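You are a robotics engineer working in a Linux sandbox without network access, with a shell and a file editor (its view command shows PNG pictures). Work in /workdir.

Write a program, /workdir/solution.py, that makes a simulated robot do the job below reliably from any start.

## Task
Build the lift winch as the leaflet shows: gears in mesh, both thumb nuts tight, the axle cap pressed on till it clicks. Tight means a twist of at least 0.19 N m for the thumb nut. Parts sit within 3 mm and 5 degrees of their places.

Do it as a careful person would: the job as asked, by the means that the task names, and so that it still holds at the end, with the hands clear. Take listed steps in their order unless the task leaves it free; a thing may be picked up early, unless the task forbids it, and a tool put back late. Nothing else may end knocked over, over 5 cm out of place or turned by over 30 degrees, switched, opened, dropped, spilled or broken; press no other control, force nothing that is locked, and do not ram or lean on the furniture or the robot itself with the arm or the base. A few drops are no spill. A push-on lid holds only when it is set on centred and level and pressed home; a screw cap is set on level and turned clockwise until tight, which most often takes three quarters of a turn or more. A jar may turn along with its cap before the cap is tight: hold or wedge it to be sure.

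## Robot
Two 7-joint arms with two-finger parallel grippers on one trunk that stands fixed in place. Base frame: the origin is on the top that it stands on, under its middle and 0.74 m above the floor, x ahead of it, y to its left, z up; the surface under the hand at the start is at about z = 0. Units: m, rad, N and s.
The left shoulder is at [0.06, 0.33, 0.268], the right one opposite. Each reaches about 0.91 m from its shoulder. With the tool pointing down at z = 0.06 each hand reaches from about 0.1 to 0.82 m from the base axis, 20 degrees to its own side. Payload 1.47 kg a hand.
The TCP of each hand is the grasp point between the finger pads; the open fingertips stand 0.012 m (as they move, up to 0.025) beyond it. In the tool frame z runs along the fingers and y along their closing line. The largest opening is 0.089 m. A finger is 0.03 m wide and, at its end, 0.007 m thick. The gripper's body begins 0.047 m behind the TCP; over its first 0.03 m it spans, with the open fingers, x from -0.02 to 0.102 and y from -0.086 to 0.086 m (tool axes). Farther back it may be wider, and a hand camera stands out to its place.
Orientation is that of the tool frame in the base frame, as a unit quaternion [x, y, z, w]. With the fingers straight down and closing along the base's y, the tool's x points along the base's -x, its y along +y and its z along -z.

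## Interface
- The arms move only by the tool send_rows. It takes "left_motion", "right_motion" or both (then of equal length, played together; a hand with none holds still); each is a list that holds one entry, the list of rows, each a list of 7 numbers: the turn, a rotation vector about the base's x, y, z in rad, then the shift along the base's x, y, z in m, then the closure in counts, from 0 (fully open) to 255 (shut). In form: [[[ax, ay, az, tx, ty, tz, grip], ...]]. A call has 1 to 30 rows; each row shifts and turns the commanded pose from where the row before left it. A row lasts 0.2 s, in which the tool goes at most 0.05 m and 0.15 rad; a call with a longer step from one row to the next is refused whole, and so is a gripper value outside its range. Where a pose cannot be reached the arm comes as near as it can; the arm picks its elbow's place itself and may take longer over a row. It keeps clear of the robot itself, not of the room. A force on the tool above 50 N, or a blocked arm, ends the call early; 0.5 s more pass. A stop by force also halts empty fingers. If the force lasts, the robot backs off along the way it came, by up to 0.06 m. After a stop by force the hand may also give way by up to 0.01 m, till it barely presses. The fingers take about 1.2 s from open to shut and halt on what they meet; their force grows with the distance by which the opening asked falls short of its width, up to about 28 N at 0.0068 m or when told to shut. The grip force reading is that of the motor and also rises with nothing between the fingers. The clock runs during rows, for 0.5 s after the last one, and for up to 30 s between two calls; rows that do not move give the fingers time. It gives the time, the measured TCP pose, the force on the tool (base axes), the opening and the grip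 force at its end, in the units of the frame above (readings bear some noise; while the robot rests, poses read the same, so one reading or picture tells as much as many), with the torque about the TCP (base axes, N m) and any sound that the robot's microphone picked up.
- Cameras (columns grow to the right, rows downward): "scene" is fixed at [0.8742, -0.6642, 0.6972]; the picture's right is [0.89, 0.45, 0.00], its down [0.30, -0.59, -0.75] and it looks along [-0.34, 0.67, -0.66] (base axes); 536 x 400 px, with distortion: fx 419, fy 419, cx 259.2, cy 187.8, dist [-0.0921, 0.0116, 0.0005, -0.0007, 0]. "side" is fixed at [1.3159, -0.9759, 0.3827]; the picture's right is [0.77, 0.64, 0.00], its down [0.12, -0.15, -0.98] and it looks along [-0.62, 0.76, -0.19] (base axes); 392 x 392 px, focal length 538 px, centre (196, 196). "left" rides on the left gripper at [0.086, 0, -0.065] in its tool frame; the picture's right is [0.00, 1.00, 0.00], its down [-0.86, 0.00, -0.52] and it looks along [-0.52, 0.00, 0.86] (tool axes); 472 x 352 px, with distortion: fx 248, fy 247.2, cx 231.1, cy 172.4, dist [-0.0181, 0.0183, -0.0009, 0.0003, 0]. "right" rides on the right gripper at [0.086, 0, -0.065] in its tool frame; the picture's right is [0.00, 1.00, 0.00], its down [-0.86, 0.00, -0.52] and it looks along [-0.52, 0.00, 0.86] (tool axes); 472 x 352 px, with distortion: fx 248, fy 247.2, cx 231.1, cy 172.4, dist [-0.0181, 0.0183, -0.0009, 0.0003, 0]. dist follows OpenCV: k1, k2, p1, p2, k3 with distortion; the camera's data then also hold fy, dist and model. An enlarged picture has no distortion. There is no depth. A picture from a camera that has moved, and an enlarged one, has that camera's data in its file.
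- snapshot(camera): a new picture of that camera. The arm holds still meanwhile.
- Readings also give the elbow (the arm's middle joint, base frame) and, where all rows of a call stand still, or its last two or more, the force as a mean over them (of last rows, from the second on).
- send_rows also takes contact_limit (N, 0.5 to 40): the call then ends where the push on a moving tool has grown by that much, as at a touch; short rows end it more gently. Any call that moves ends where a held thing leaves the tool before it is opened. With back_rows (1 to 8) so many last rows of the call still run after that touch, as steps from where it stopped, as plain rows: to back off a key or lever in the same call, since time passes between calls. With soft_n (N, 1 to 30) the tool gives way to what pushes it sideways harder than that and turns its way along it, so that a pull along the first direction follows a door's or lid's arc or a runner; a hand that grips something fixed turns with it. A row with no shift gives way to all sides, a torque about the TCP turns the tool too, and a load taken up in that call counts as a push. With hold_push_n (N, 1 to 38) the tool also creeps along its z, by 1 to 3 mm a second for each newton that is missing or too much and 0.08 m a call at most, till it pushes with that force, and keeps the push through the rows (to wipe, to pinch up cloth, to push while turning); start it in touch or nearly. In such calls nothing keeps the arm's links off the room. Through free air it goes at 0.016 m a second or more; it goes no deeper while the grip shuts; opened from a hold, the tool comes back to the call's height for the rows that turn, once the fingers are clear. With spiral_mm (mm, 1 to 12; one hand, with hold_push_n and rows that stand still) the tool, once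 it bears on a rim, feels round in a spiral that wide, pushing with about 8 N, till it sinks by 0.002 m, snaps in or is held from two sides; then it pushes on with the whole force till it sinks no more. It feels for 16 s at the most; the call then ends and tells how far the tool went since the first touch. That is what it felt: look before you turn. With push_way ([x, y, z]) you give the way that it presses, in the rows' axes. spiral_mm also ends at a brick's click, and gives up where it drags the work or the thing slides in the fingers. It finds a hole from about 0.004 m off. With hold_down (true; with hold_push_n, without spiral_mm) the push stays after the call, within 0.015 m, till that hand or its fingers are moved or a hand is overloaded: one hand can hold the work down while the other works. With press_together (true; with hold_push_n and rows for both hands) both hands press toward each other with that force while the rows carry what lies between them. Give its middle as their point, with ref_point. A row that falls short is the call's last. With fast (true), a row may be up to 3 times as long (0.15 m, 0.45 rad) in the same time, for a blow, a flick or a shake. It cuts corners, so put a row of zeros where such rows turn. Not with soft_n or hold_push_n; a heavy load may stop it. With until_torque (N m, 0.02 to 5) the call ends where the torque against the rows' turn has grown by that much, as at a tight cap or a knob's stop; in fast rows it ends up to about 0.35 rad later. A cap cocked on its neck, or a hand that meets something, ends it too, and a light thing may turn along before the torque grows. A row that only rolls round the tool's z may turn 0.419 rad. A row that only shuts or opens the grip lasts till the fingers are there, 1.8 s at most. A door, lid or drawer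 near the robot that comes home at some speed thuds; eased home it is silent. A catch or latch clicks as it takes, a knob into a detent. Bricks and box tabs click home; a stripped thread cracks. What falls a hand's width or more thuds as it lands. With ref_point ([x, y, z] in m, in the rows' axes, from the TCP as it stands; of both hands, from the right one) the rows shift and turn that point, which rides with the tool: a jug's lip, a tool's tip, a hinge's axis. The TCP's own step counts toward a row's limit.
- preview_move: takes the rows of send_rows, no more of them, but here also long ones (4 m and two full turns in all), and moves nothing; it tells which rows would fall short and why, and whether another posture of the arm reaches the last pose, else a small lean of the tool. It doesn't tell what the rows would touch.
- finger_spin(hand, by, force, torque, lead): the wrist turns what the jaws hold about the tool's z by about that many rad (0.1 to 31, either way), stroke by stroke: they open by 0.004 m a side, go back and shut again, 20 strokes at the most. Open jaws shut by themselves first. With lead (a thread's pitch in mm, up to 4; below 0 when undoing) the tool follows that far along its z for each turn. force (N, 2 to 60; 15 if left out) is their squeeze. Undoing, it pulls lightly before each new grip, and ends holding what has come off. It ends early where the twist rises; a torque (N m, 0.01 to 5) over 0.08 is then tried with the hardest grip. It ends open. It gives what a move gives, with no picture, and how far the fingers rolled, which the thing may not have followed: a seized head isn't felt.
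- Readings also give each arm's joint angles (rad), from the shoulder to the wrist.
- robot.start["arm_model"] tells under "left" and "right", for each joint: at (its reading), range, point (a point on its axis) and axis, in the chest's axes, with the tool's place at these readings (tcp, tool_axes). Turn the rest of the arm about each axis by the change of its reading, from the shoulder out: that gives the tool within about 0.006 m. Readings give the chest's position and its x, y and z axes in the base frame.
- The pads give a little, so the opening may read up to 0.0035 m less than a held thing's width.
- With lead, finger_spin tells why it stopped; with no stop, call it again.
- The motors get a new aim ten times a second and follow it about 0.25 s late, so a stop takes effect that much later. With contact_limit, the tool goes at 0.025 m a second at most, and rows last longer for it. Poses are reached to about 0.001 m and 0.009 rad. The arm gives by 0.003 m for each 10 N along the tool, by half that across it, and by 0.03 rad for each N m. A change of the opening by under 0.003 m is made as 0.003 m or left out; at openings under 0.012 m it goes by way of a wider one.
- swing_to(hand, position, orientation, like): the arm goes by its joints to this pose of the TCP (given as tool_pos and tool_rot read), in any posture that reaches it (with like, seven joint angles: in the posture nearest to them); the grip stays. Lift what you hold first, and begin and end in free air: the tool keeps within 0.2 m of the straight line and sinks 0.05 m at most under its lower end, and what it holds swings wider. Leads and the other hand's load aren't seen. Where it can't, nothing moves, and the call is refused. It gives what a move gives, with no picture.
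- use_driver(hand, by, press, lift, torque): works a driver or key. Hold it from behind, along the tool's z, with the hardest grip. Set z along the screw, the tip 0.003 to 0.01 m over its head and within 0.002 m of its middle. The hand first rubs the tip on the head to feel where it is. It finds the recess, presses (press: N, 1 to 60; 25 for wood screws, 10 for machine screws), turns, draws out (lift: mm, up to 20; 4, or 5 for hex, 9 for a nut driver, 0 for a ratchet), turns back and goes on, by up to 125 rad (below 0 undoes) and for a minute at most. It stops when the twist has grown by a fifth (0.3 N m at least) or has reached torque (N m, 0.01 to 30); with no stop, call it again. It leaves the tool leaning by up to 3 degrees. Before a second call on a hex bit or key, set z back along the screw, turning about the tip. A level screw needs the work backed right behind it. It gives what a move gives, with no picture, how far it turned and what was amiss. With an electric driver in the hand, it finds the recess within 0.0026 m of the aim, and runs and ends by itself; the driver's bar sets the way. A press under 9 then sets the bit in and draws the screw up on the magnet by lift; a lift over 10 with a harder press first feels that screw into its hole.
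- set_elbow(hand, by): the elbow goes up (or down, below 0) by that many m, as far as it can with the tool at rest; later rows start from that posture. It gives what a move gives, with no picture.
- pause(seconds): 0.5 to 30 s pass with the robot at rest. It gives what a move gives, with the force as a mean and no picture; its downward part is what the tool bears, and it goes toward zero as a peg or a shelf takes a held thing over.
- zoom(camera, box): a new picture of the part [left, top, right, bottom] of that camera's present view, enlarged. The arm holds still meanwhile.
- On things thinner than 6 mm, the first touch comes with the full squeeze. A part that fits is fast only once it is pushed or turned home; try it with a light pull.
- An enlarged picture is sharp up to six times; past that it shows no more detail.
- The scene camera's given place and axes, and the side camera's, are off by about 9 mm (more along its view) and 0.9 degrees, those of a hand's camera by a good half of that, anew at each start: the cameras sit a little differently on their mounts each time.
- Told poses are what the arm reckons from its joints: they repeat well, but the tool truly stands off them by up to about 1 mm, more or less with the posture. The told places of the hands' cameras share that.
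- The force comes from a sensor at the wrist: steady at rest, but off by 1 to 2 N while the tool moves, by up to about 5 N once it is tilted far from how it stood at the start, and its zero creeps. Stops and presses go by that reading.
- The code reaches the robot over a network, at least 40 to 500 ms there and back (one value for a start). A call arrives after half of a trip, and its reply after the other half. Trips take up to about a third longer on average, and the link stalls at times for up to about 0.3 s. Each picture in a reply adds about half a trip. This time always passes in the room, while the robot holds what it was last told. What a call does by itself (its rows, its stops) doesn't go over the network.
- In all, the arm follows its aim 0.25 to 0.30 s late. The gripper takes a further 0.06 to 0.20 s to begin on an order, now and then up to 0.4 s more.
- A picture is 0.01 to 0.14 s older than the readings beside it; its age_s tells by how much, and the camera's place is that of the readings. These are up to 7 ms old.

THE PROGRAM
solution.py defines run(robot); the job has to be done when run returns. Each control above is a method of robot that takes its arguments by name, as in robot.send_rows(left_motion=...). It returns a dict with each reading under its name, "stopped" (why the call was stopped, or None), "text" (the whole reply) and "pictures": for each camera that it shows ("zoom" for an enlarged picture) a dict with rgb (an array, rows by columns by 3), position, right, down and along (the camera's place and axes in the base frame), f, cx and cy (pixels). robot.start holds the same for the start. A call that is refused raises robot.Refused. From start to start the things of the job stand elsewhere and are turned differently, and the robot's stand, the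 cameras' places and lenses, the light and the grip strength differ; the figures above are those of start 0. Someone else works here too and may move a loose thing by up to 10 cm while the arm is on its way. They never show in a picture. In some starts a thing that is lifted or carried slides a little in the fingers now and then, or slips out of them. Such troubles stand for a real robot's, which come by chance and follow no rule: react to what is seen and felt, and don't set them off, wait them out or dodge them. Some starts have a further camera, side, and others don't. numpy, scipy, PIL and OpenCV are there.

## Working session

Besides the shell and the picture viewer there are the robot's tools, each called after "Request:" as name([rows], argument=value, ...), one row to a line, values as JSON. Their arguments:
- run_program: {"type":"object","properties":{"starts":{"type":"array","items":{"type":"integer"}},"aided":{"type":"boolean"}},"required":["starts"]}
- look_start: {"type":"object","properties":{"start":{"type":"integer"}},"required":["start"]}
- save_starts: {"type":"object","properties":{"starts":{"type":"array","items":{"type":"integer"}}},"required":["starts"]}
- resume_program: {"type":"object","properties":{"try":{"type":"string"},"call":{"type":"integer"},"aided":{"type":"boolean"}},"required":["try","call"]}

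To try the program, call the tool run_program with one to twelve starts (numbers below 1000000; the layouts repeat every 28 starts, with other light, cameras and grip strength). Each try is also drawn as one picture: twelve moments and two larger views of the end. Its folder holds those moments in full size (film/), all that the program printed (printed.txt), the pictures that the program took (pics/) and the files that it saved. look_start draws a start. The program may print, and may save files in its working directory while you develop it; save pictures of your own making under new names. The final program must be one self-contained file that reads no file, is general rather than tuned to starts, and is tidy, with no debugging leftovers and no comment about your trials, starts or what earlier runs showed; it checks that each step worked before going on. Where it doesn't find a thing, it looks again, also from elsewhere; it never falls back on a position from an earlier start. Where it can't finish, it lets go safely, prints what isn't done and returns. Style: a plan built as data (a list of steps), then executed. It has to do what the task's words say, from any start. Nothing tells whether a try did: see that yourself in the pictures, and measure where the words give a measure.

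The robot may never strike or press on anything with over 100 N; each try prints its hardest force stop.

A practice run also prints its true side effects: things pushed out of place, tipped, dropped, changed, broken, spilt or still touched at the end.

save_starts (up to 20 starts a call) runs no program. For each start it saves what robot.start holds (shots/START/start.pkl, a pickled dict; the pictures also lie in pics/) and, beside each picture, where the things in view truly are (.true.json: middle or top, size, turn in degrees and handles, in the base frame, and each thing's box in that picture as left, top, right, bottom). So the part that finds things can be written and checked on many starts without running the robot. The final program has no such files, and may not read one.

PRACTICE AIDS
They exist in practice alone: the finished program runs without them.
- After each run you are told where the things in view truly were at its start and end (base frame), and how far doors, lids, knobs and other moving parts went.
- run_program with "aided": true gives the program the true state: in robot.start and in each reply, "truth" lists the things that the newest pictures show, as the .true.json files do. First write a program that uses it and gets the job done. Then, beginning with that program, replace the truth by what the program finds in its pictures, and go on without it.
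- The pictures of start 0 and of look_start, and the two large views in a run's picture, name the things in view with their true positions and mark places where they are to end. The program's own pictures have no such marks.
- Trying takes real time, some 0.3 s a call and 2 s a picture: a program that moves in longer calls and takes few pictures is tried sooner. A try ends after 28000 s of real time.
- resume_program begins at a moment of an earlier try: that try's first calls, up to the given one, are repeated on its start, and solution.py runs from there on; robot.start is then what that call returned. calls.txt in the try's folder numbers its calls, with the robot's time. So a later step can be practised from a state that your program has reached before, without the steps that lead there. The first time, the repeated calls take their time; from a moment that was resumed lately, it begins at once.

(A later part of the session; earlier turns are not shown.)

```bash
cd /workdir && sed -n 520,600p src/j_job.py && cat src/k_plan.py && cat src/e_chain.py
```

```text
        arm.rise()

    def go_over(self, part, step, grasp):
        """Bring a hand over a part on the base. Returns the arm and its stance against the base."""
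        goal, options = self.world.base.frame @ step.place, []
        for arm in self.arms:
            cost, tool = best_stance(arm, part, goal, grasp, APPROACH_PLAY, np.inf)
            options.append((cost + 0.5 * arm.is_parked(), arm, tool))
        _, arm, tool = min(options, key=lambda option: option[0])
        if tool is None:
            raise Hopeless(f"the hands cannot get at the {part.name}")
        stance, arm.width = inverse(self.world.base.frame) @ tool, grasp.width
        arm.set_fingers(max(grasp.width + APPROACH_PLAY, 30 * MM))
        arm.travel(shift(z=12 * MM) @ arm.raised(tool), tool, swivel=-0.45)  # the shoulder turned from the leaflet
        self.eyes.sight_base(arm)
        return arm, stance

    def held_pose(self, arm):
        """The held part's pose against the base."""
        return inverse(self.world.base.frame) @ arm.tool @ arm.hold

    def height(self, arm):
        return self.held_pose(arm)[2, 3] / MM

    def over_seat(self, arm, seat, height):
        """The tool pose that has the held part over its seat, its underside at that height (mm)."""
        return self.world.base.frame @ shift(z=height * MM - seat[2, 3]) @ seat @ inverse(arm.hold)

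    def lift(self, arm, by, **options):
        """Move the held part along its pin, by so many mm."""
        return arm.glide(pose(self.world.base.frame[:3, 2] * by * MM) @ arm.aim, **options)

    def thread(self, arm, step, seat):
        """Hold the part over its pins and feel for its way onto them."""
        arm.travel(arm.raised(self.over_seat(arm, seat, step.top + 16)), self.over_seat(arm, seat, step.seat))
        arm.glide(self.over_seat(arm, seat, step.top + 16), contact_limit=4)
        self.eyes.sight_held_part(arm)
        self.eyes.sight_base(arm)
        final = self.over_seat(arm, seat, step.seat)
        if (slant(final) > 25 or arm.chain.solve(final, arm.joints) is None
                or self.world.room(gripper(arm.width + RELEASE_PLAY / 2), final) < -1.5 * MM):
            raise Trouble(f"the {arm.part.name} has slid too far in the fingers")
        meets = step.meets or step.top
        entry = min(8, 0.6 * (meets - step.seat))
        arm.glide_true(self.over_seat(arm, seat, step.top + 8), contact_limit=3)
        hunch = Hunch(self.over_seat(arm, seat, meets) @ arm.hold, arm.tool, step.holes)
        for touch in range(14):
            change = hunch.best()
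            if not arm.glide_true(change @ self.over_seat(arm, seat, meets + 3), contact_limit=4):
                arm.glide_true(change @ self.over_seat(arm, seat, meets - entry - 3), contact_limit=5)
            log("touch", inverse(seat) @ inverse(self.world.base.frame) @ change @ self.world.base.frame @ seat, inverse(seat) @ self.held_pose(arm), self.height(arm), arm.force)
            early = self.height(arm) - meets + 0.5
            if early < -entry:
                return
            hunch.missed(arm.tool @ arm.hold)
            self.lift(arm, 3)
            if touch == 0 and 2.5 < abs(early) < 9:
                arm.correct_depth(early * MM)
                hunch = Hunch(self.over_seat(arm, seat, meets) @ arm.hold, arm.tool, step.holes)
        raise Trouble(f"the {arm.part.name} does not find its pin")

    def bring_home(self, arm, step):
        """Slide the threaded part down, turning it where it is held up. Returns whether it got there."""
        for degrees in np.diff((0, 0, *step.wiggle)):
            if degrees:
                self.lift(arm, 3)
                arm.twist(arm.aim @ arm.hold, degrees)
            for limit in (6, 9, 12, 12, 12):
                self.lift(arm, step.seat - 5 - self.height(arm), contact_limit=limit)
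                log("lowered", degrees, limit, self.held_pose(arm), arm.force)
                if self.height(arm) < step.seat + 3.5:
                    return True
                sideways = (arm.force - arm.idle_force) * (1, 1, 0)
                if np.linalg.norm(sideways) > 1.2:
                    arm.glide(pose(sideways * 0.2 * MM + unit(sideways) * 0.3 * MM) @ arm.aim)
                elif step.wiggle:
                    break
        return False


# --------------------------------------------------------------------------------------
# The plan, in the leaflet's order
# --------------------------------------------------------------------------------------

PLAN = [
    Step("find", "board, leaflet and base"),
    Step("calibrate", "left camera"),
    Step("calibrate", "right camera"),
    Step("survey", "parts"),
    Step("fit", "double gear", ("blue",), 14),
    Step("fit", "brass collar", ("red",), 14),
    Step("fit", "drive pinion", ("yellow",), 14, wiggle=(15, -8, 8)),
    Step("fit", "drum gear", ("red",), 26, wiggle=(7.5, -4, 4)),
    Step("fit", "string drum", ("red",), 36, meets=64, wiggle=(15, 30, 45, 37, 22, 7, -7, -15, -22, -30, -37)),
    Step("fit", "white spacer", ("blue",), 36),
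    Step("fit", "black pillar", ("front stud",), 14),
    Step("fit", "black pillar", ("back stud",), 14),
    Step("fit", "top plate", tuple(PINS), 65, meets=86.4, holes=(-85, 85)),
    Step("fit", "thumb nut", ("front stud",), 79.6),
    Step("tighten", "thumb nut", ("front stud",), 73),
    Step("fit", "thumb nut", ("back stud",), 79.6),
    Step("tighten", "thumb nut", ("back stud",), 73),
    Step("fit", "winch crank", ("yellow",), 75, meets=87, holes=(-7, 7), pointing=-90, square_of="drive pinion"),
    Step("fit", "axle cap", ("yellow",), 90),
    Step("press", "axle cap", ("yellow",), 88),
]


def run(robot):
    job = Job(robot)
    left_to_do = list(itertools.dropwhile(job.carry_out, PLAN))
    job.withdraw()
    print("Not done: " + "; ".join(map(str, left_to_do)) if left_to_do else "The winch is built.")


# --------------------------------------------------------------------------------------
# An arm's joints
# --------------------------------------------------------------------------------------

DOWN = turn("y", 180)


def skew(vector):
    return np.cross(np.eye(3), vector)


class Chain:
    """Forward and inverse kinematics, from the arm model that the robot tells."""

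    def __init__(self, model, chest, side):
        self.side = side  # 1 for the left arm, -1 for the right one
        self.at = np.array(model["at"])
        self.limits = np.array(model["range"])
        self.points = apply(chest, model["point"])
        self.axes = unit(np.array(model["axis"]) @ chest[:3, :3].T)
        self.tool = chest @ pose(model["tcp"], Rotation.from_matrix(np.array(model["tool_axes"]).T).as_matrix())
        self.skews = np.array([skew(axis) for axis in self.axes])
        self.squares = self.skews @ self.skews
        self.owners, self.centres, self.radii = map(np.array, zip(*self.casing()))

    def casing(self):
        """Balls that cover the links: the link, the centre and the radius of each."""
        _, shoulder, upper, elbow, wrist, _, flange = self.points
        rising, inward = unit(upper - shoulder), -self.side * self.axes[1]
        fore = self.axes[4] * np.sign(self.axes[4] @ (wrist - elbow))
        for along, aside in ((0, 0.085), (0.06, 0.085), (0.12, 0.075), (0.15, 0.02), (0.21, 0)):
            yield 1, shoulder + rising * along + inward * aside, 0.05
        for aside in (-0.05, 0, 0.05):
            yield 2, elbow + self.axes[3] * aside, 0.048
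        for back in (0.25, 0.19, 0.12, 0.06, 0):
            yield 4, wrist - fore * back, 0.047
        yield 4, wrist - self.side * self.axes[5] * 0.04, 0.042
        for back in (0.185, 0.25):
            yield 5, apply(self.tool, (0, 0, -back)), 0.048

    def balls(self, joints):
        links = self.links(joints)[self.owners]
        return np.einsum("kij,kj->ki", links[:, :3, :3], self.centres) + links[:, :3, 3]

    def links(self, joints):
        """How far each link has moved from where the model has it."""
        angles = (joints - self.at)[:, None, None]
        links = np.tile(np.eye(4), (7, 1, 1))
        links[:, :3, :3] += np.sin(angles) * self.skews + (1 - np.cos(angles)) * self.squares
        links[:, :3, 3] = self.points - np.einsum("kij,kj->ki", links[:, :3, :3], self.points)
        for k in range(1, 7):
            links[k] = links[k - 1] @ links[k]
        return links

    def tool_at(self, joints):
        return self.links(joints)[-1] @ self.tool

    def solve(self, goal, joints, free=range(7)):
        """Joint angles near the given ones that reach the goal, or None."""
        joints, free = np.array(joints, float), list(free)
        for _ in range(30):
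            links = self.links(joints)
            tool = links[-1] @ self.tool
            error = np.r_[goal[:3, 3] - tool[:3, 3], 0.3 * cv2.Rodrigues(goal[:3, :3] @ tool[:3, :3].T)[0].ravel()]
            if np.abs(error).max() < 0.2 * MM:
                return joints
            axes = np.einsum("kij,kj->ki", links[:, :3, :3], self.axes)
            points = np.einsum("kij,kj->ki", links[:, :3, :3], self.points) + links[:, :3, 3]
            slopes = np.hstack([np.cross(axes, tool[:3, 3] - points), 0.3 * axes])[free]
            step = slopes @ np.linalg.solve(slopes.T @ slopes + 1e-4 * np.eye(6), error)
            joints[free] += step * min(1, 0.6 / np.abs(step).max())
        return None

    def spare(self, joints):
        """How far the joint nearest to its limit is from it."""
        return min((joints - self.limits[:, 0]).min(), (self.limits[:, 1] - joints).min())

    def postures(self, goal, spare=0.1):
        """Joint angles that reach the goal, with the elbow up and swivelled to either side."""
        wrist = apply(goal, (0, 0, -0.25)) - self.points[0]
        bearing = -self.side * np.arctan2(wrist[1], wrist[0])
        for swivel in (0, -0.45, -0.9, 0.45, 0.9):
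            seed = np.array([bearing - swivel, 0.2, swivel, 1.7, 0, 1.24, 0])
            tool = self.tool_at(seed)
            roll = inverse(tool) @ tip_over(goal[:3, 2], tool[:3, 2]) @ goal
            seed[6] = np.arctan2(roll[1, 0], roll[0, 0]) * np.sign(self.axes[6] @ self.tool[:3, 2])
            joints = self.solve(goal, seed, (0, 1, 3, 4, 5, 6))
            if joints is None and swivel == 0:
                return
            if joints is not None:
                joints[[4, 6]] = wrap(joints[[4, 6]], 2 * np.pi)
                if self.spare(joints) > spare:
                    yield joints


# --------------------------------------------------------------------------------------
# The gripper, in mm in its tool frame
# --------------------------------------------------------------------------------------

OPENINGS = (0, 10.3, 19, 36.7, 54.2, 68.4, 88.8)
COUNTS = (255, 225, 200, 150, 100, 60, 0)
FINGERTIPS = (24.7, 25.5, 25.5, 24.9, 22.4, 19.5, 13)  # how far they reach beyond the TCP
PAD_HALF_WIDTH, PAD_LENGTH = 15 * MM, 38 * MM


def fingertip(opening):
    return np.interp(opening / MM, OPENINGS, FINGERTIPS) * MM


def fingers(millimetres):
    inner, tip, palm = millimetres / 2, fingertip(millimetres * MM) / MM, 50 + 0.4 * millimetres
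    pieces = [prism(oblong(-15, 15, inner, inner + 7), tip - 16, tip),
              prism(oblong(-15, 15, inner, inner + 13), tip - 38, tip - 16),
              np.array([ring(oblong(-18, 18, 8, palm), -47),
                        ring(oblong(-15, 15, inner + 2, inner + 22), tip - 38)])]
    return pieces + [apply(turn("z", 180), piece) for piece in pieces]


def jaws(opening):
    """The two fingertips as the hand's camera sees them."""
    inner, tip = opening / MM / 2, fingertip(opening) / MM - 2.2
    pieces = [prism(oblong(-15, 15, inner + 2, inner + 7), tip - 37.5, tip),
              prism(oblong(-14, 14, inner, inner + 2), tip - 36.5, tip - 1)]
    return Shape(pieces + [apply(turn("z", 180), piece) for piece in pieces], spacing=1.5)


def under_fingers(opening):
    inner, tip = opening / MM / 2, fingertip(opening) / MM
    piece = prism(oblong(-15, 15, inner, inner + 7), tip, tip + 10)
    return Shape([piece, apply(turn("z", 180), piece)])


@functools.cache
def gripper_at(millimetres):
    palm = 50 + 0.4 * millimetres
    return Shape(fingers(millimetres) + [prism(oblong(-30, 30, -palm, palm), -80, -47),
                                         prism(oblong(0, 104, -25, 25), -110, -52),
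                                         prism(oblong(-57, 42, -55, 55), -150, -77)], spacing=3)


def gripper(opening):
    return gripper_at(round(opening / MM))
```

```bash
cd /workdir && cat src/f_world.py && cat src/d_search.py
```

```text
# --------------------------------------------------------------------------------------
# What is known of the things on the table
# --------------------------------------------------------------------------------------

SURE, DOUBTFUL = 0.36, 0.18  # scores of a part's fit


class Trouble(Exception):
    """Something did not go as meant."""


class NoWay(Trouble):
    """An arm cannot get to a pose."""


class Hopeless(Trouble):
    """Trying again would not help."""


@dataclass(eq=False)
class Thing:
    name: str
    shape: Shape
    colour: str
    margin: float = 1.2 * MM  # the least distance to keep from it
    kind: Kind = None
    frame: np.ndarray = None  # None while it is held or not found
    seat: np.ndarray = None  # its pose on the base, once it is fitted
    not_at: list = field(default_factory=list)  # places where a close look did not find it

    @property
    def middle(self):
        return apply(self.frame, self.shape.middle)


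class World:
    def __init__(self):
        self.base = Thing("winch base", BASE, "green")
        self.board = Thing("project board", BOARD, "wood")
        self.leaflet = Thing("leaflet", LEAFLET, "white", 6 * MM)
        self.tub = Thing("tub", None, "blue", 8 * MM)
        self.parts = [Thing(name, kind.shape, kind.colour, kind=kind)
                      for name, kind in KIT.items() for _ in range(kind.count)]
        self.bumps = []  # where a finger has met something that is not known otherwise
        self.stale = False  # whether things may have moved since the table was last looked over
        self.cap_clicked = False  # whether a click was heard since a part was last picked up
        self.clear_spots = []  # places on the board that look bare

    def things(self, without=()):
        everything = [self.board, self.base, *self.parts, *self.bumps, self.leaflet, self.tub]
        return [thing for thing in everything if thing.frame is not None and thing not in without]

    def fitted(self):
        return [part for part in self.parts if part.seat is not None]

    def loose(self):
        return [part for part in self.parts if part.seat is None]

    def level(self, points):
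        """The height of the table, the board, the base or a fitted part under each point."""
        levels, ground = np.zeros(len(points)), points * (1, 1, 0)
        for thing in (self.board, self.base, *self.fitted()):
            near = np.hypot(*(ground - thing.middle)[:, :2].T) < thing.shape.bulk.radius
            back, sky = inverse(thing.frame), thing.middle * (1, 1, 0) + 20 * UP
            free = thing.shape.bulk.clear_share(apply(back, ground[near]), apply(back, sky), 0)
            levels[near] = np.maximum(levels[near], (1 - free) * sky[2])
        return levels

    def is_possible(self, part, frame):
        """Whether the part can rest at this pose: not sunk, afloat, or inside another thing."""
        corners = apply(frame, part.shape.bulk.corners)
        over = (corners[:, 2] - self.level(corners)).min()
        near_base = np.linalg.norm((corners.mean(0) - self.base.middle)[:2]) < 0.12
        if corners[:, 2].min() < -5 * MM or over > (0.09 if near_base else 0.016):
            return False
        core = apply(frame, part.shape.core)
        if any(np.linalg.norm(core.mean(0) - place) < 8 * MM for place in part.not_at):
            return False
        return all(np.mean(thing.shape.bulk.distance(apply(inverse(thing.frame), core)) < -MM) < 0.2
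                   for thing in self.things([part, *self.bumps])
                   if np.linalg.norm(thing.middle - core[0]) < thing.shape.radius + 0.1)

    def place_base(self, frame):
        self.base.frame = frame
        for part in self.fitted():
            part.frame = frame @ part.seat

    def blinds(self, without=()):
        return [(thing.shape.bulk, thing.frame) for thing in self.things([*without, *self.bumps])]

    def hidden_share(self, part, eye):
        points = apply(part.frame, part.shape.core)
        return np.any([volume.hides(apply(inverse(frame), points), apply(inverse(frame), eye))
                       for volume, frame in self.blinds([part])], 0).mean()

    def room(self, shape, frame, without=(), enough=25 * MM):
        """How much room the shape has at this pose, beyond the margins; no more than enough."""
        room = min(enough, apply(frame, shape.bulk.corners)[:, 2].min() - self.board.margin)
        for thing in self.things(without):
            if room < 0:
                break
            gap = thing.shape.bulk.gap(shape.bulk, inverse(thing.frame) @ frame, room + thing.margin)
            room = gap - thing.margin
        return room

    def room_for_balls(self, centres, radii):
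        room = (centres[:, 2] - radii).min()
        for thing in self.things():
            near = np.linalg.norm(centres - thing.middle, axis=1) < thing.shape.bulk.radius + 0.12
            if near.any():
                gaps = thing.shape.bulk.distance(apply(inverse(thing.frame), centres[near])) - radii[near]
                room = min(room, gaps.min() - thing.margin)
        return room

    def area(self):
        """Points a little over all places where a loose part may lie."""
        xs, ys = np.arange(-0.40, 0.21, 4 * MM), np.arange(-0.56, 0.64, 4 * MM)
        points = apply(self.board.frame, list(itertools.product(xs, ys, [0])))
        points[:, 2] = self.level(points) + 10 * MM
        return points

    def look_at_spot(self, part, spot, views, upright):
        """The part's best (pose, score) near the spot, either standing or any other way."""
        shape = part.shape
        grain = float(np.clip(shape.radius / 14, 2 * MM, 5 * MM))
        views = [view for view in views if view.shows([spot + 0.02 * UP], border=10)[0]]
        views = sorted(views, key=lambda view: -view.scale(spot))[:4 if upright else 3]
        if not views:
            return None, 0.0
        levels, counts = np.unique(np.round(self.level(spot + lattice(30 * MM, 3 * MM)) / grain), return_counts=True)
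        levels = levels[counts > 0.06 * counts.sum()] * grain
        if part.kind.flats:
            levels = np.r_[levels, levels + 9 * MM]
        frames = [pose(spot) @ frame for frame in resting_poses(part.kind, upright)]
        frame, score = locate(part, frames, lattice(max(14 * MM, shape.radius), grain, levels), views, grain,
                              self.blinds([self.board, part]), tries=2 if upright else 5,
                              allowed=lambda frame: self.is_possible(part, frame), leeway=(8, 15))
        if frame is None:
            return None, 0.0
        witnesses = sum(view.shows(apply(frame, shape.core)).mean() for view in views)
        return frame, score * min(1, witnesses / 2) * part.kind.likelihood(frame) ** 2

    def look_for(self, part, views, upright):
        """The part's best (pose, score) in views of the whole table."""
        area, size = self.area(), np.sort(part.shape.high - part.shape.low)[1]
        values = promise(views, area, self.blinds([self.board]), part.colour, size)
        best = None, 0.0
        for spot in peaks(area, values, max(14 * MM, part.shape.radius), 12 if upright else 7):
            for posture in {True, upright}:
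                best = best_of([best, self.look_at_spot(part, spot, views, posture)])
            if best[1] > SURE:
                break
        return best

    def find_parts(self, views, parts, least):
        """Bear out the parts' poses, and look for those that are not where they were."""
        for part in parts:
            if part.frame is not None:
                frame, score = refine(part, part.frame, views, 3 * MM, self.blinds([part]), leeway=(8, 15))
                log("kept", part.name, score, inverse(part.frame) @ frame)
                part.frame = frame if score > 0.8 * SURE else None
        for upright, needed in ((True, SURE), (False, least)):
            for part in parts:
                if part.frame is None:
                    frame, score = self.look_for(part, views, upright)
                    log("search", part.name, upright, score, frame)
                    part.frame = part.kind.right_way_up(frame) if score > needed else None

    def close_fit(self, part, views):
        """The part's best (pose, score) near where it is thought to be, in close views of it."""
        kind, middle, blinds = part.kind, pose(part.middle), self.blinds([part])
        frames = [part.frame @ turn("z", roll) for roll in np.arange(0, kind.period % 360 or 1, 22.5)]
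        if not kind.reversible:
            frames.append(middle @ turn(part.frame[:3, 0], 180) @ inverse(middle) @ part.frame)
        frames += [self.look_at_spot(part, part.middle * (1, 1, 0), views, upright)[0] for upright in (True, False)]
        found = [refine(part, frame, views, 2.5 * MM, blinds) for frame in frames if frame is not None]
        log("candidates", [(round(kind.tilt(f)), round(s, 2)) for f, s in found])
        frame, score = best_of(entry for entry in found if self.is_possible(part, entry[0]))
        if frame is None:
            return None, 0.0
        frame = kind.right_way_up(frame)
        if kind.tilt(frame) < max(3, np.degrees(2 * MM / part.shape.radius)):
            middle = pose(apply(frame, part.shape.middle))
            frame = middle @ tip_over(frame[:3, 2], UP) @ inverse(middle) @ frame
            frame, _ = fit(part.shape, frame, views, (1, 0.6), blinds, (5, (0.01, 0.01, 10)))
        return frame, score

    def track(self, thing, views, reach, yaws, grain):
        """The best (pose, score) of a large thing that stands within reach of where it was."""
        middle = pose(thing.middle)
        frames = [middle @ turn("z", yaw) @ inverse(middle) @ thing.frame for yaw in yaws]
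        return locate(thing, frames, lattice(reach, grain), views, grain, self.blinds([thing]),
                      leeway=((30, 30, 0.1), (0.01, 0.01, 10)))

    def find_fixtures(self, views):
        """Bear out the poses of the base, the board and the leaflet, or find where they have gone."""
        for thing, reach in ((self.base, 10 * MM), (self.board, 10 * MM), (self.leaflet, 40 * MM)):
            frame, score = self.track(thing, views, reach, (-3, 0, 3), 5 * MM)
            log("fixture", thing.name, score, inverse(thing.frame) @ frame)
            if score < 0.25:
                moved, moved_score = self.track(thing, views, 0.12, range(0, 360, 5), 7 * MM)
                log("fixture far", thing.name, moved_score, inverse(thing.frame) @ moved)
                frame = moved if moved_score > 1.5 * score else frame
            if thing is not self.base:
                thing.frame = frame
                continue
            self.place_base(frame)
            free, _ = fit(BASE, frame, views, (5, 3, 1.5, 0.7), self.blinds([thing]))
            if np.abs(apply(free, BASE.corners) - apply(frame, BASE.corners)).max() > 3 * MM:
                self.place_base(free)

    def align(self, views):
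        """Turn each view a little, so that it has the base and the board where the others have them."""
        for view in views:
            view.told, view.camera = view.pose, Camera((0.5, 0.5))
            fit(BASE, self.base.frame, [view], (6, 3, 1.5, 0.7), self.blinds([self.base]), (0.01, 0.01),
                camera=view.camera, anchors=[(BOARD, self.board.frame, view)])

    def find_clear_spots(self, views):
        xs, ys = np.arange(-0.15, 0.11, 4 * MM), np.arange(-0.28, 0.33, 4 * MM)
        area = apply(self.board.frame, list(itertools.product(xs, ys, [BOARD_TOP + 3 * MM])))
        clutter = promise(views, area, [], "any", 10 * MM).reshape(len(xs), -1)
        disc = cv2.getStructuringElement(cv2.MORPH_ELLIPSE, (19, 19))
        clutter = cv2.dilate(clutter, disc, borderValue=1) + cv2.GaussianBlur(clutter, (0, 0), 10)
        self.clear_spots = [spot + BOARD_TOP * UP for spot in peaks(area, -clutter.ravel(), 0.045, 10)]

    def find_tub(self, views):
        """Box in the large patch that looks blue at its foot and its rim in all views that show it."""
        grid = np.stack(np.meshgrid(np.arange(0, 700, 5), np.arange(-750, 750, 5), [0]), -1)[:, :, 0]
        votes, witnesses = np.zeros((2, *grid.shape[:2]))
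        for view, points in itertools.product(views, (grid * MM, (grid + UP * TUB_RIM) * MM)):
            shown = view.shows(points.reshape(-1, 3)).reshape(votes.shape)
            votes += shown & (tint(sample(view.rgb, view.project(points)), self.tub.colour) > 0.5)
            witnesses += shown
        mask = cv2.morphologyEx(np.uint8((votes >= 2) & (votes > 0.6 * witnesses)), cv2.MORPH_OPEN, np.ones((3, 3)))
        count, labels = cv2.connectedComponents(mask)
        patch = max((grid[labels == label] for label in range(1, count)), key=len, default=None)
        if patch is not None and np.ptp(patch, 0).max() > 80:
            (_, y0, _), (x1, y1, _) = patch.min(0) - 5, patch.max(0) + 5
            self.tub.shape = Shape([prism(oblong(0, x1, y0, y1), 0, TUB_RIM),
                                    prism(oblong(0, x1 - 20, y0 + 20, y1 - 20), 0, TUB_LOAD)], spacing=50)
            self.tub.frame = np.eye(4)


# --------------------------------------------------------------------------------------
# Searching pictures for shapes
# --------------------------------------------------------------------------------------

DIRECTIONS = 8


def ramp(value, start, end):
    return np.clip((value - start) / (end - start), 0, 1)


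def tint(rgb, colour):
    """How well each pixel fits the colour, from 0 to 1."""
    red, green, blue = np.moveaxis(np.log(rgb.astype(np.float32) + 8), -1, 0)
    warmth, yellow, light = red - green, green - blue, np.exp(green) - 8
    ruddy = ramp(warmth - 0.35 * yellow, 0.12, 0.3)
    neutral = ramp(warmth, 0.36, 0.26) * ramp(yellow, -0.2, -0.1)
    return {
        "red": lambda: ruddy,
        "blue": lambda: ramp(-yellow - warmth, 0.08, 0.25),
        "gold": lambda: np.maximum(ramp(yellow, 0.52, 0.72) * (1 - ruddy), 0.7 * ramp(light, 225, 245)),
        "wood": lambda: ramp(warmth, 0, 0.07) * ramp(yellow, 0.12, 0.22) * ramp(yellow, 1.0, 0.75) * (1 - ruddy),
        "black": lambda: neutral * ramp(yellow, 0.6, 0.4) * ramp(light, 125, 60),
        "white": lambda: neutral * ramp(yellow, 0.36, 0.22) * ramp(warmth, -0.09, -0.01) * ramp(light, 70, 130),
        "any": lambda: np.ones_like(light),
        "green": lambda: ramp(warmth, 0.12, 0.04) * neutral * ramp(light, 230, 170),
    }[colour]()


class Maps:
    """A picture, shrunk by a power of two, as maps of edges by direction and of colours."""

    def __init__(self, rgb, level):
        self.rgb, self.shrink, self.tints = rgb, 2 ** level, {}
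        for _ in range(level):
            self.rgb = cv2.pyrDown(self.rgb)
        image = np.log(cv2.GaussianBlur(self.rgb.astype(np.float32), (0, 0), 0.8) + 60)
        dx, dy = (cv2.Sobel(image, -1, *order, ksize=3) / 4 for order in ((1, 0), (0, 1)))
        energy = (dx * dx + dy * dy).sum(2) + 0.08 ** 2
        self.slant = (dx * dx - dy * dy).sum(2) / energy, (2 * dx * dy).sum(2) / energy
        self.strength = np.hypot(*self.slant)

    def edges(self):
        disc, maps = cv2.getStructuringElement(cv2.MORPH_ELLIPSE, (3, 3)), []
        for angle in np.arange(DIRECTIONS) * 2 * np.pi / DIRECTIONS:
            along = self.slant[0] * np.float32(np.cos(angle)) + self.slant[1] * np.float32(np.sin(angle))
            along = np.maximum(along, 0) ** 3 / (self.strength ** 2 + 1e-6)
            maps.append(cv2.GaussianBlur(cv2.dilate(along, disc), (0, 0), 1))
        maps = np.array(maps)
        return np.uint8(np.clip(maps - 0.4 * np.roll(maps, DIRECTIONS // 2, 0), 0, 1) * 255)

    def tint(self, colour):
        if colour not in self.tints:
            self.tints[colour] = np.uint8(tint(cv2.GaussianBlur(self.rgb, (3, 3), 0), colour) * 255)
        return self.tints[colour]

    def read(self, view, maps, layers, points, offsets):
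        """Per offset, the sum of the maps at the points so shifted, and how many are in view."""
        lens = np.array([[view.f, 0, view.centre[0]], [0, view.f, view.centre[1]], [0, 0, self.shrink]])
        lens = lens @ view.pose[:3, :3].T
        x, y, depth = np.float32(lens @ (points - view.eye).T)[:, None] + np.float32(lens @ offsets.T)[..., None]
        depth = np.maximum(depth, 1e-3)
        x, y = (x / depth + 0.5).astype(np.int32), (y / depth + 0.5).astype(np.int32)
        height, width = self.rgb.shape[:2]
        inside = (x > 0) & (x < width) & (y > 0) & (y < height)
        values = maps.ravel()[((layers * height + y) * width + x) * inside] * inside
        return values.sum(1) / 255, inside.sum(1)


def maps_of(view, point, grain):
    """The view's maps in which grain (m) at the point takes up two or three pixels."""
    level = max(0, round(np.log2(view.scale(point) * grain / 2.5)))
    if ("maps", level) not in view.cache:
        view.cache["maps", level] = Maps(view.rgb, level)
    return view.cache["maps", level]


def lattice(reach, spacing, third=(0,)):
    """Points in a disc, at each of the heights."""
    line = np.arange(-(reach // spacing), reach // spacing + 1) * spacing
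    points = np.array(list(itertools.product(line, line, third)))
    return points[np.hypot(points[:, 0], points[:, 1]) <= reach + spacing / 2]


def colour_factor(share):
    return 0.2 + 0.8 * ramp(share, 0.1, 0.65)


def scan(thing, frame, offsets, views, grain):
    """A rough score for the thing at the frame, for each shift of it."""
    sums = np.zeros((2, 2, len(offsets)))
    for view in views:
        maps, eye = maps_of(view, apply(frame, thing.shape.middle), grain), apply(inverse(frame), view.eye)
        chosen = thing.shape.edges(eye, 70)
        points = apply(frame, thing.shape.points[chosen])
        along = view.project(points + thing.shape.tangents[chosen] @ frame[:3, :3].T * MM) - view.project(points)
        layers = np.round(np.arctan2(along[:, 0], -along[:, 1]) / np.pi * DIRECTIONS).astype(np.int32) % DIRECTIONS
        core = apply(frame, thing.shape.core)
        for total, images, which, where in ((sums[0], maps.edges, layers, points),
                                            (sums[1], maps.tint(thing.colour), 0, core)):
            found, count = maps.read(view, images, which, where, offsets)
            total += found, count + 0.1 * (len(where) - count)
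    edges, colour = sums[:, 0] / (sums[:, 1] + 1)
    return edges * colour_factor(colour)


def colour_share(thing, frame, views, blinds):
    core = apply(frame, thing.shape.core)
    pixels = [(view, view.project(core[view.shows(core, blinds)])) for view in views]
    shares = [tint(sample(view.rgb, found[None])[0], thing.colour) for view, found in pixels if len(found)]
    return np.concatenate(shares).mean() if shares else 0.0


def refine(thing, frame, views, grain, blinds=(), **options):
    """The thing's pose near the frame, and a score from 0 to 1."""
    reaches = [reach for reach in grain / MM * np.array([1.6, 1, 0.5, 0.25, 0.12]) if reach > 0.45]
    frame, edges = fit(thing.shape, frame, views, reaches, blinds, **options)
    return frame, edges * colour_factor(colour_share(thing, frame, views, blinds))


def best_of(found):
    """The (pose, score) with the highest score."""
    return max(found, key=lambda entry: entry[1], default=(None, 0.0))


def locate(thing, frames, offsets, views, grain, blinds=(), tries=4, allowed=None, **options):
    """The best (pose, score) among the frames, each shifted by each of the offsets."""
    rough = []
    for frame in frames:
        scores = scan(thing, frame, offsets, views, grain)
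        for _ in range(1 + tries // len(frames)):
            best = scores.argmax()
            rough.append((scores[best], pose(offsets[best]) @ frame))
            scores[np.linalg.norm(offsets - offsets[best], axis=1) < 3 * grain] = 0
    rough = [frame for _, frame in sorted(rough, key=lambda entry: -entry[0])]
    rough = itertools.islice(filter(allowed, rough) if allowed else rough, tries)
    found = [refine(thing, frame, views, grain, blinds, **options) for frame in rough]
    return best_of(entry for entry in found if not allowed or allowed(entry[0]))


@functools.cache
def resting_poses(kind, upright):
    """Ways for a part to stand, or else to lean or lie, on z = 0 with its middle over the origin."""
    step = np.clip(np.degrees(6 * MM / kind.shape.radius), 12, 26)
    rolls = np.arange(0, kind.period or 1, 15 if upright else 45)
    tilts = [0] if upright else np.linspace(0, 90, round(90 / step) + 1)[1:]
    if not upright and not kind.reversible:
        tilts = [*tilts, *(180 - tilts[-2::-1]), 180]
    if kind.flats and not upright:
        tilts, rolls = (22, 90, 158, 180), (0, 90, 180, 270)
    frames = []
    for tilt in tilts:
        around = 360 if kind.flats and tilt else 360 * np.sin(np.radians(tilt)) + 1
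        for bearing, roll in itertools.product(np.linspace(0, 360, int(around / step) + 1, endpoint=False), rolls):
            frame = turn("z", bearing) @ turn("y", tilt) @ turn("z", roll) @ pose(-kind.shape.middle)
            frames.append(shift(z=-apply(frame, kind.shape.bulk.corners)[:, 2].min()) @ frame)
    return frames


def blurred_at(image, pixels, sigma):
    small = cv2.resize(np.float32(image), None, fx=0.25, fy=0.25, interpolation=cv2.INTER_AREA)
    columns, rows = np.minimum(pixels // 4, np.array(small.shape[::-1]) - 1).astype(int).T
    return cv2.GaussianBlur(small, (0, 0), sigma / 4)[rows, columns]


def promise(views, area, blinds, colour, size):
    """How much each point of the area looks like something of that colour and size."""
    total, witnesses = np.zeros((2, len(area)))
    for view in views:
        middle = view.on_level(view.centre, 0)
        maps, shown = maps_of(view, middle, 2 * MM), view.shows(area, blinds, 12)
        pixels, spread = view.project(area[shown]) / maps.shrink, size * view.scale(middle) / maps.shrink
        strength, *leanings = (blurred_at(each, pixels, spread / 2) for each in (maps.strength, *maps.slant))
        share = blurred_at(maps.tint(colour), pixels, spread / 5) / 255
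        total[shown] += np.sqrt(np.abs(strength - np.hypot(*leanings))) * (np.minimum(share, 0.8) + 0.05)
        witnesses += shown
    return total / (witnesses + 0.5)


def peaks(area, values, apart, count):
    """The points of the area with the highest values, no two of them close together."""
    values, found = values.copy(), []
    for _ in range(count):
        found.append(area[values.argmax()] * (1, 1, 0))
        values[np.hypot(*(area - found[-1])[:, :2].T) < apart] = -np.inf
    return found
```

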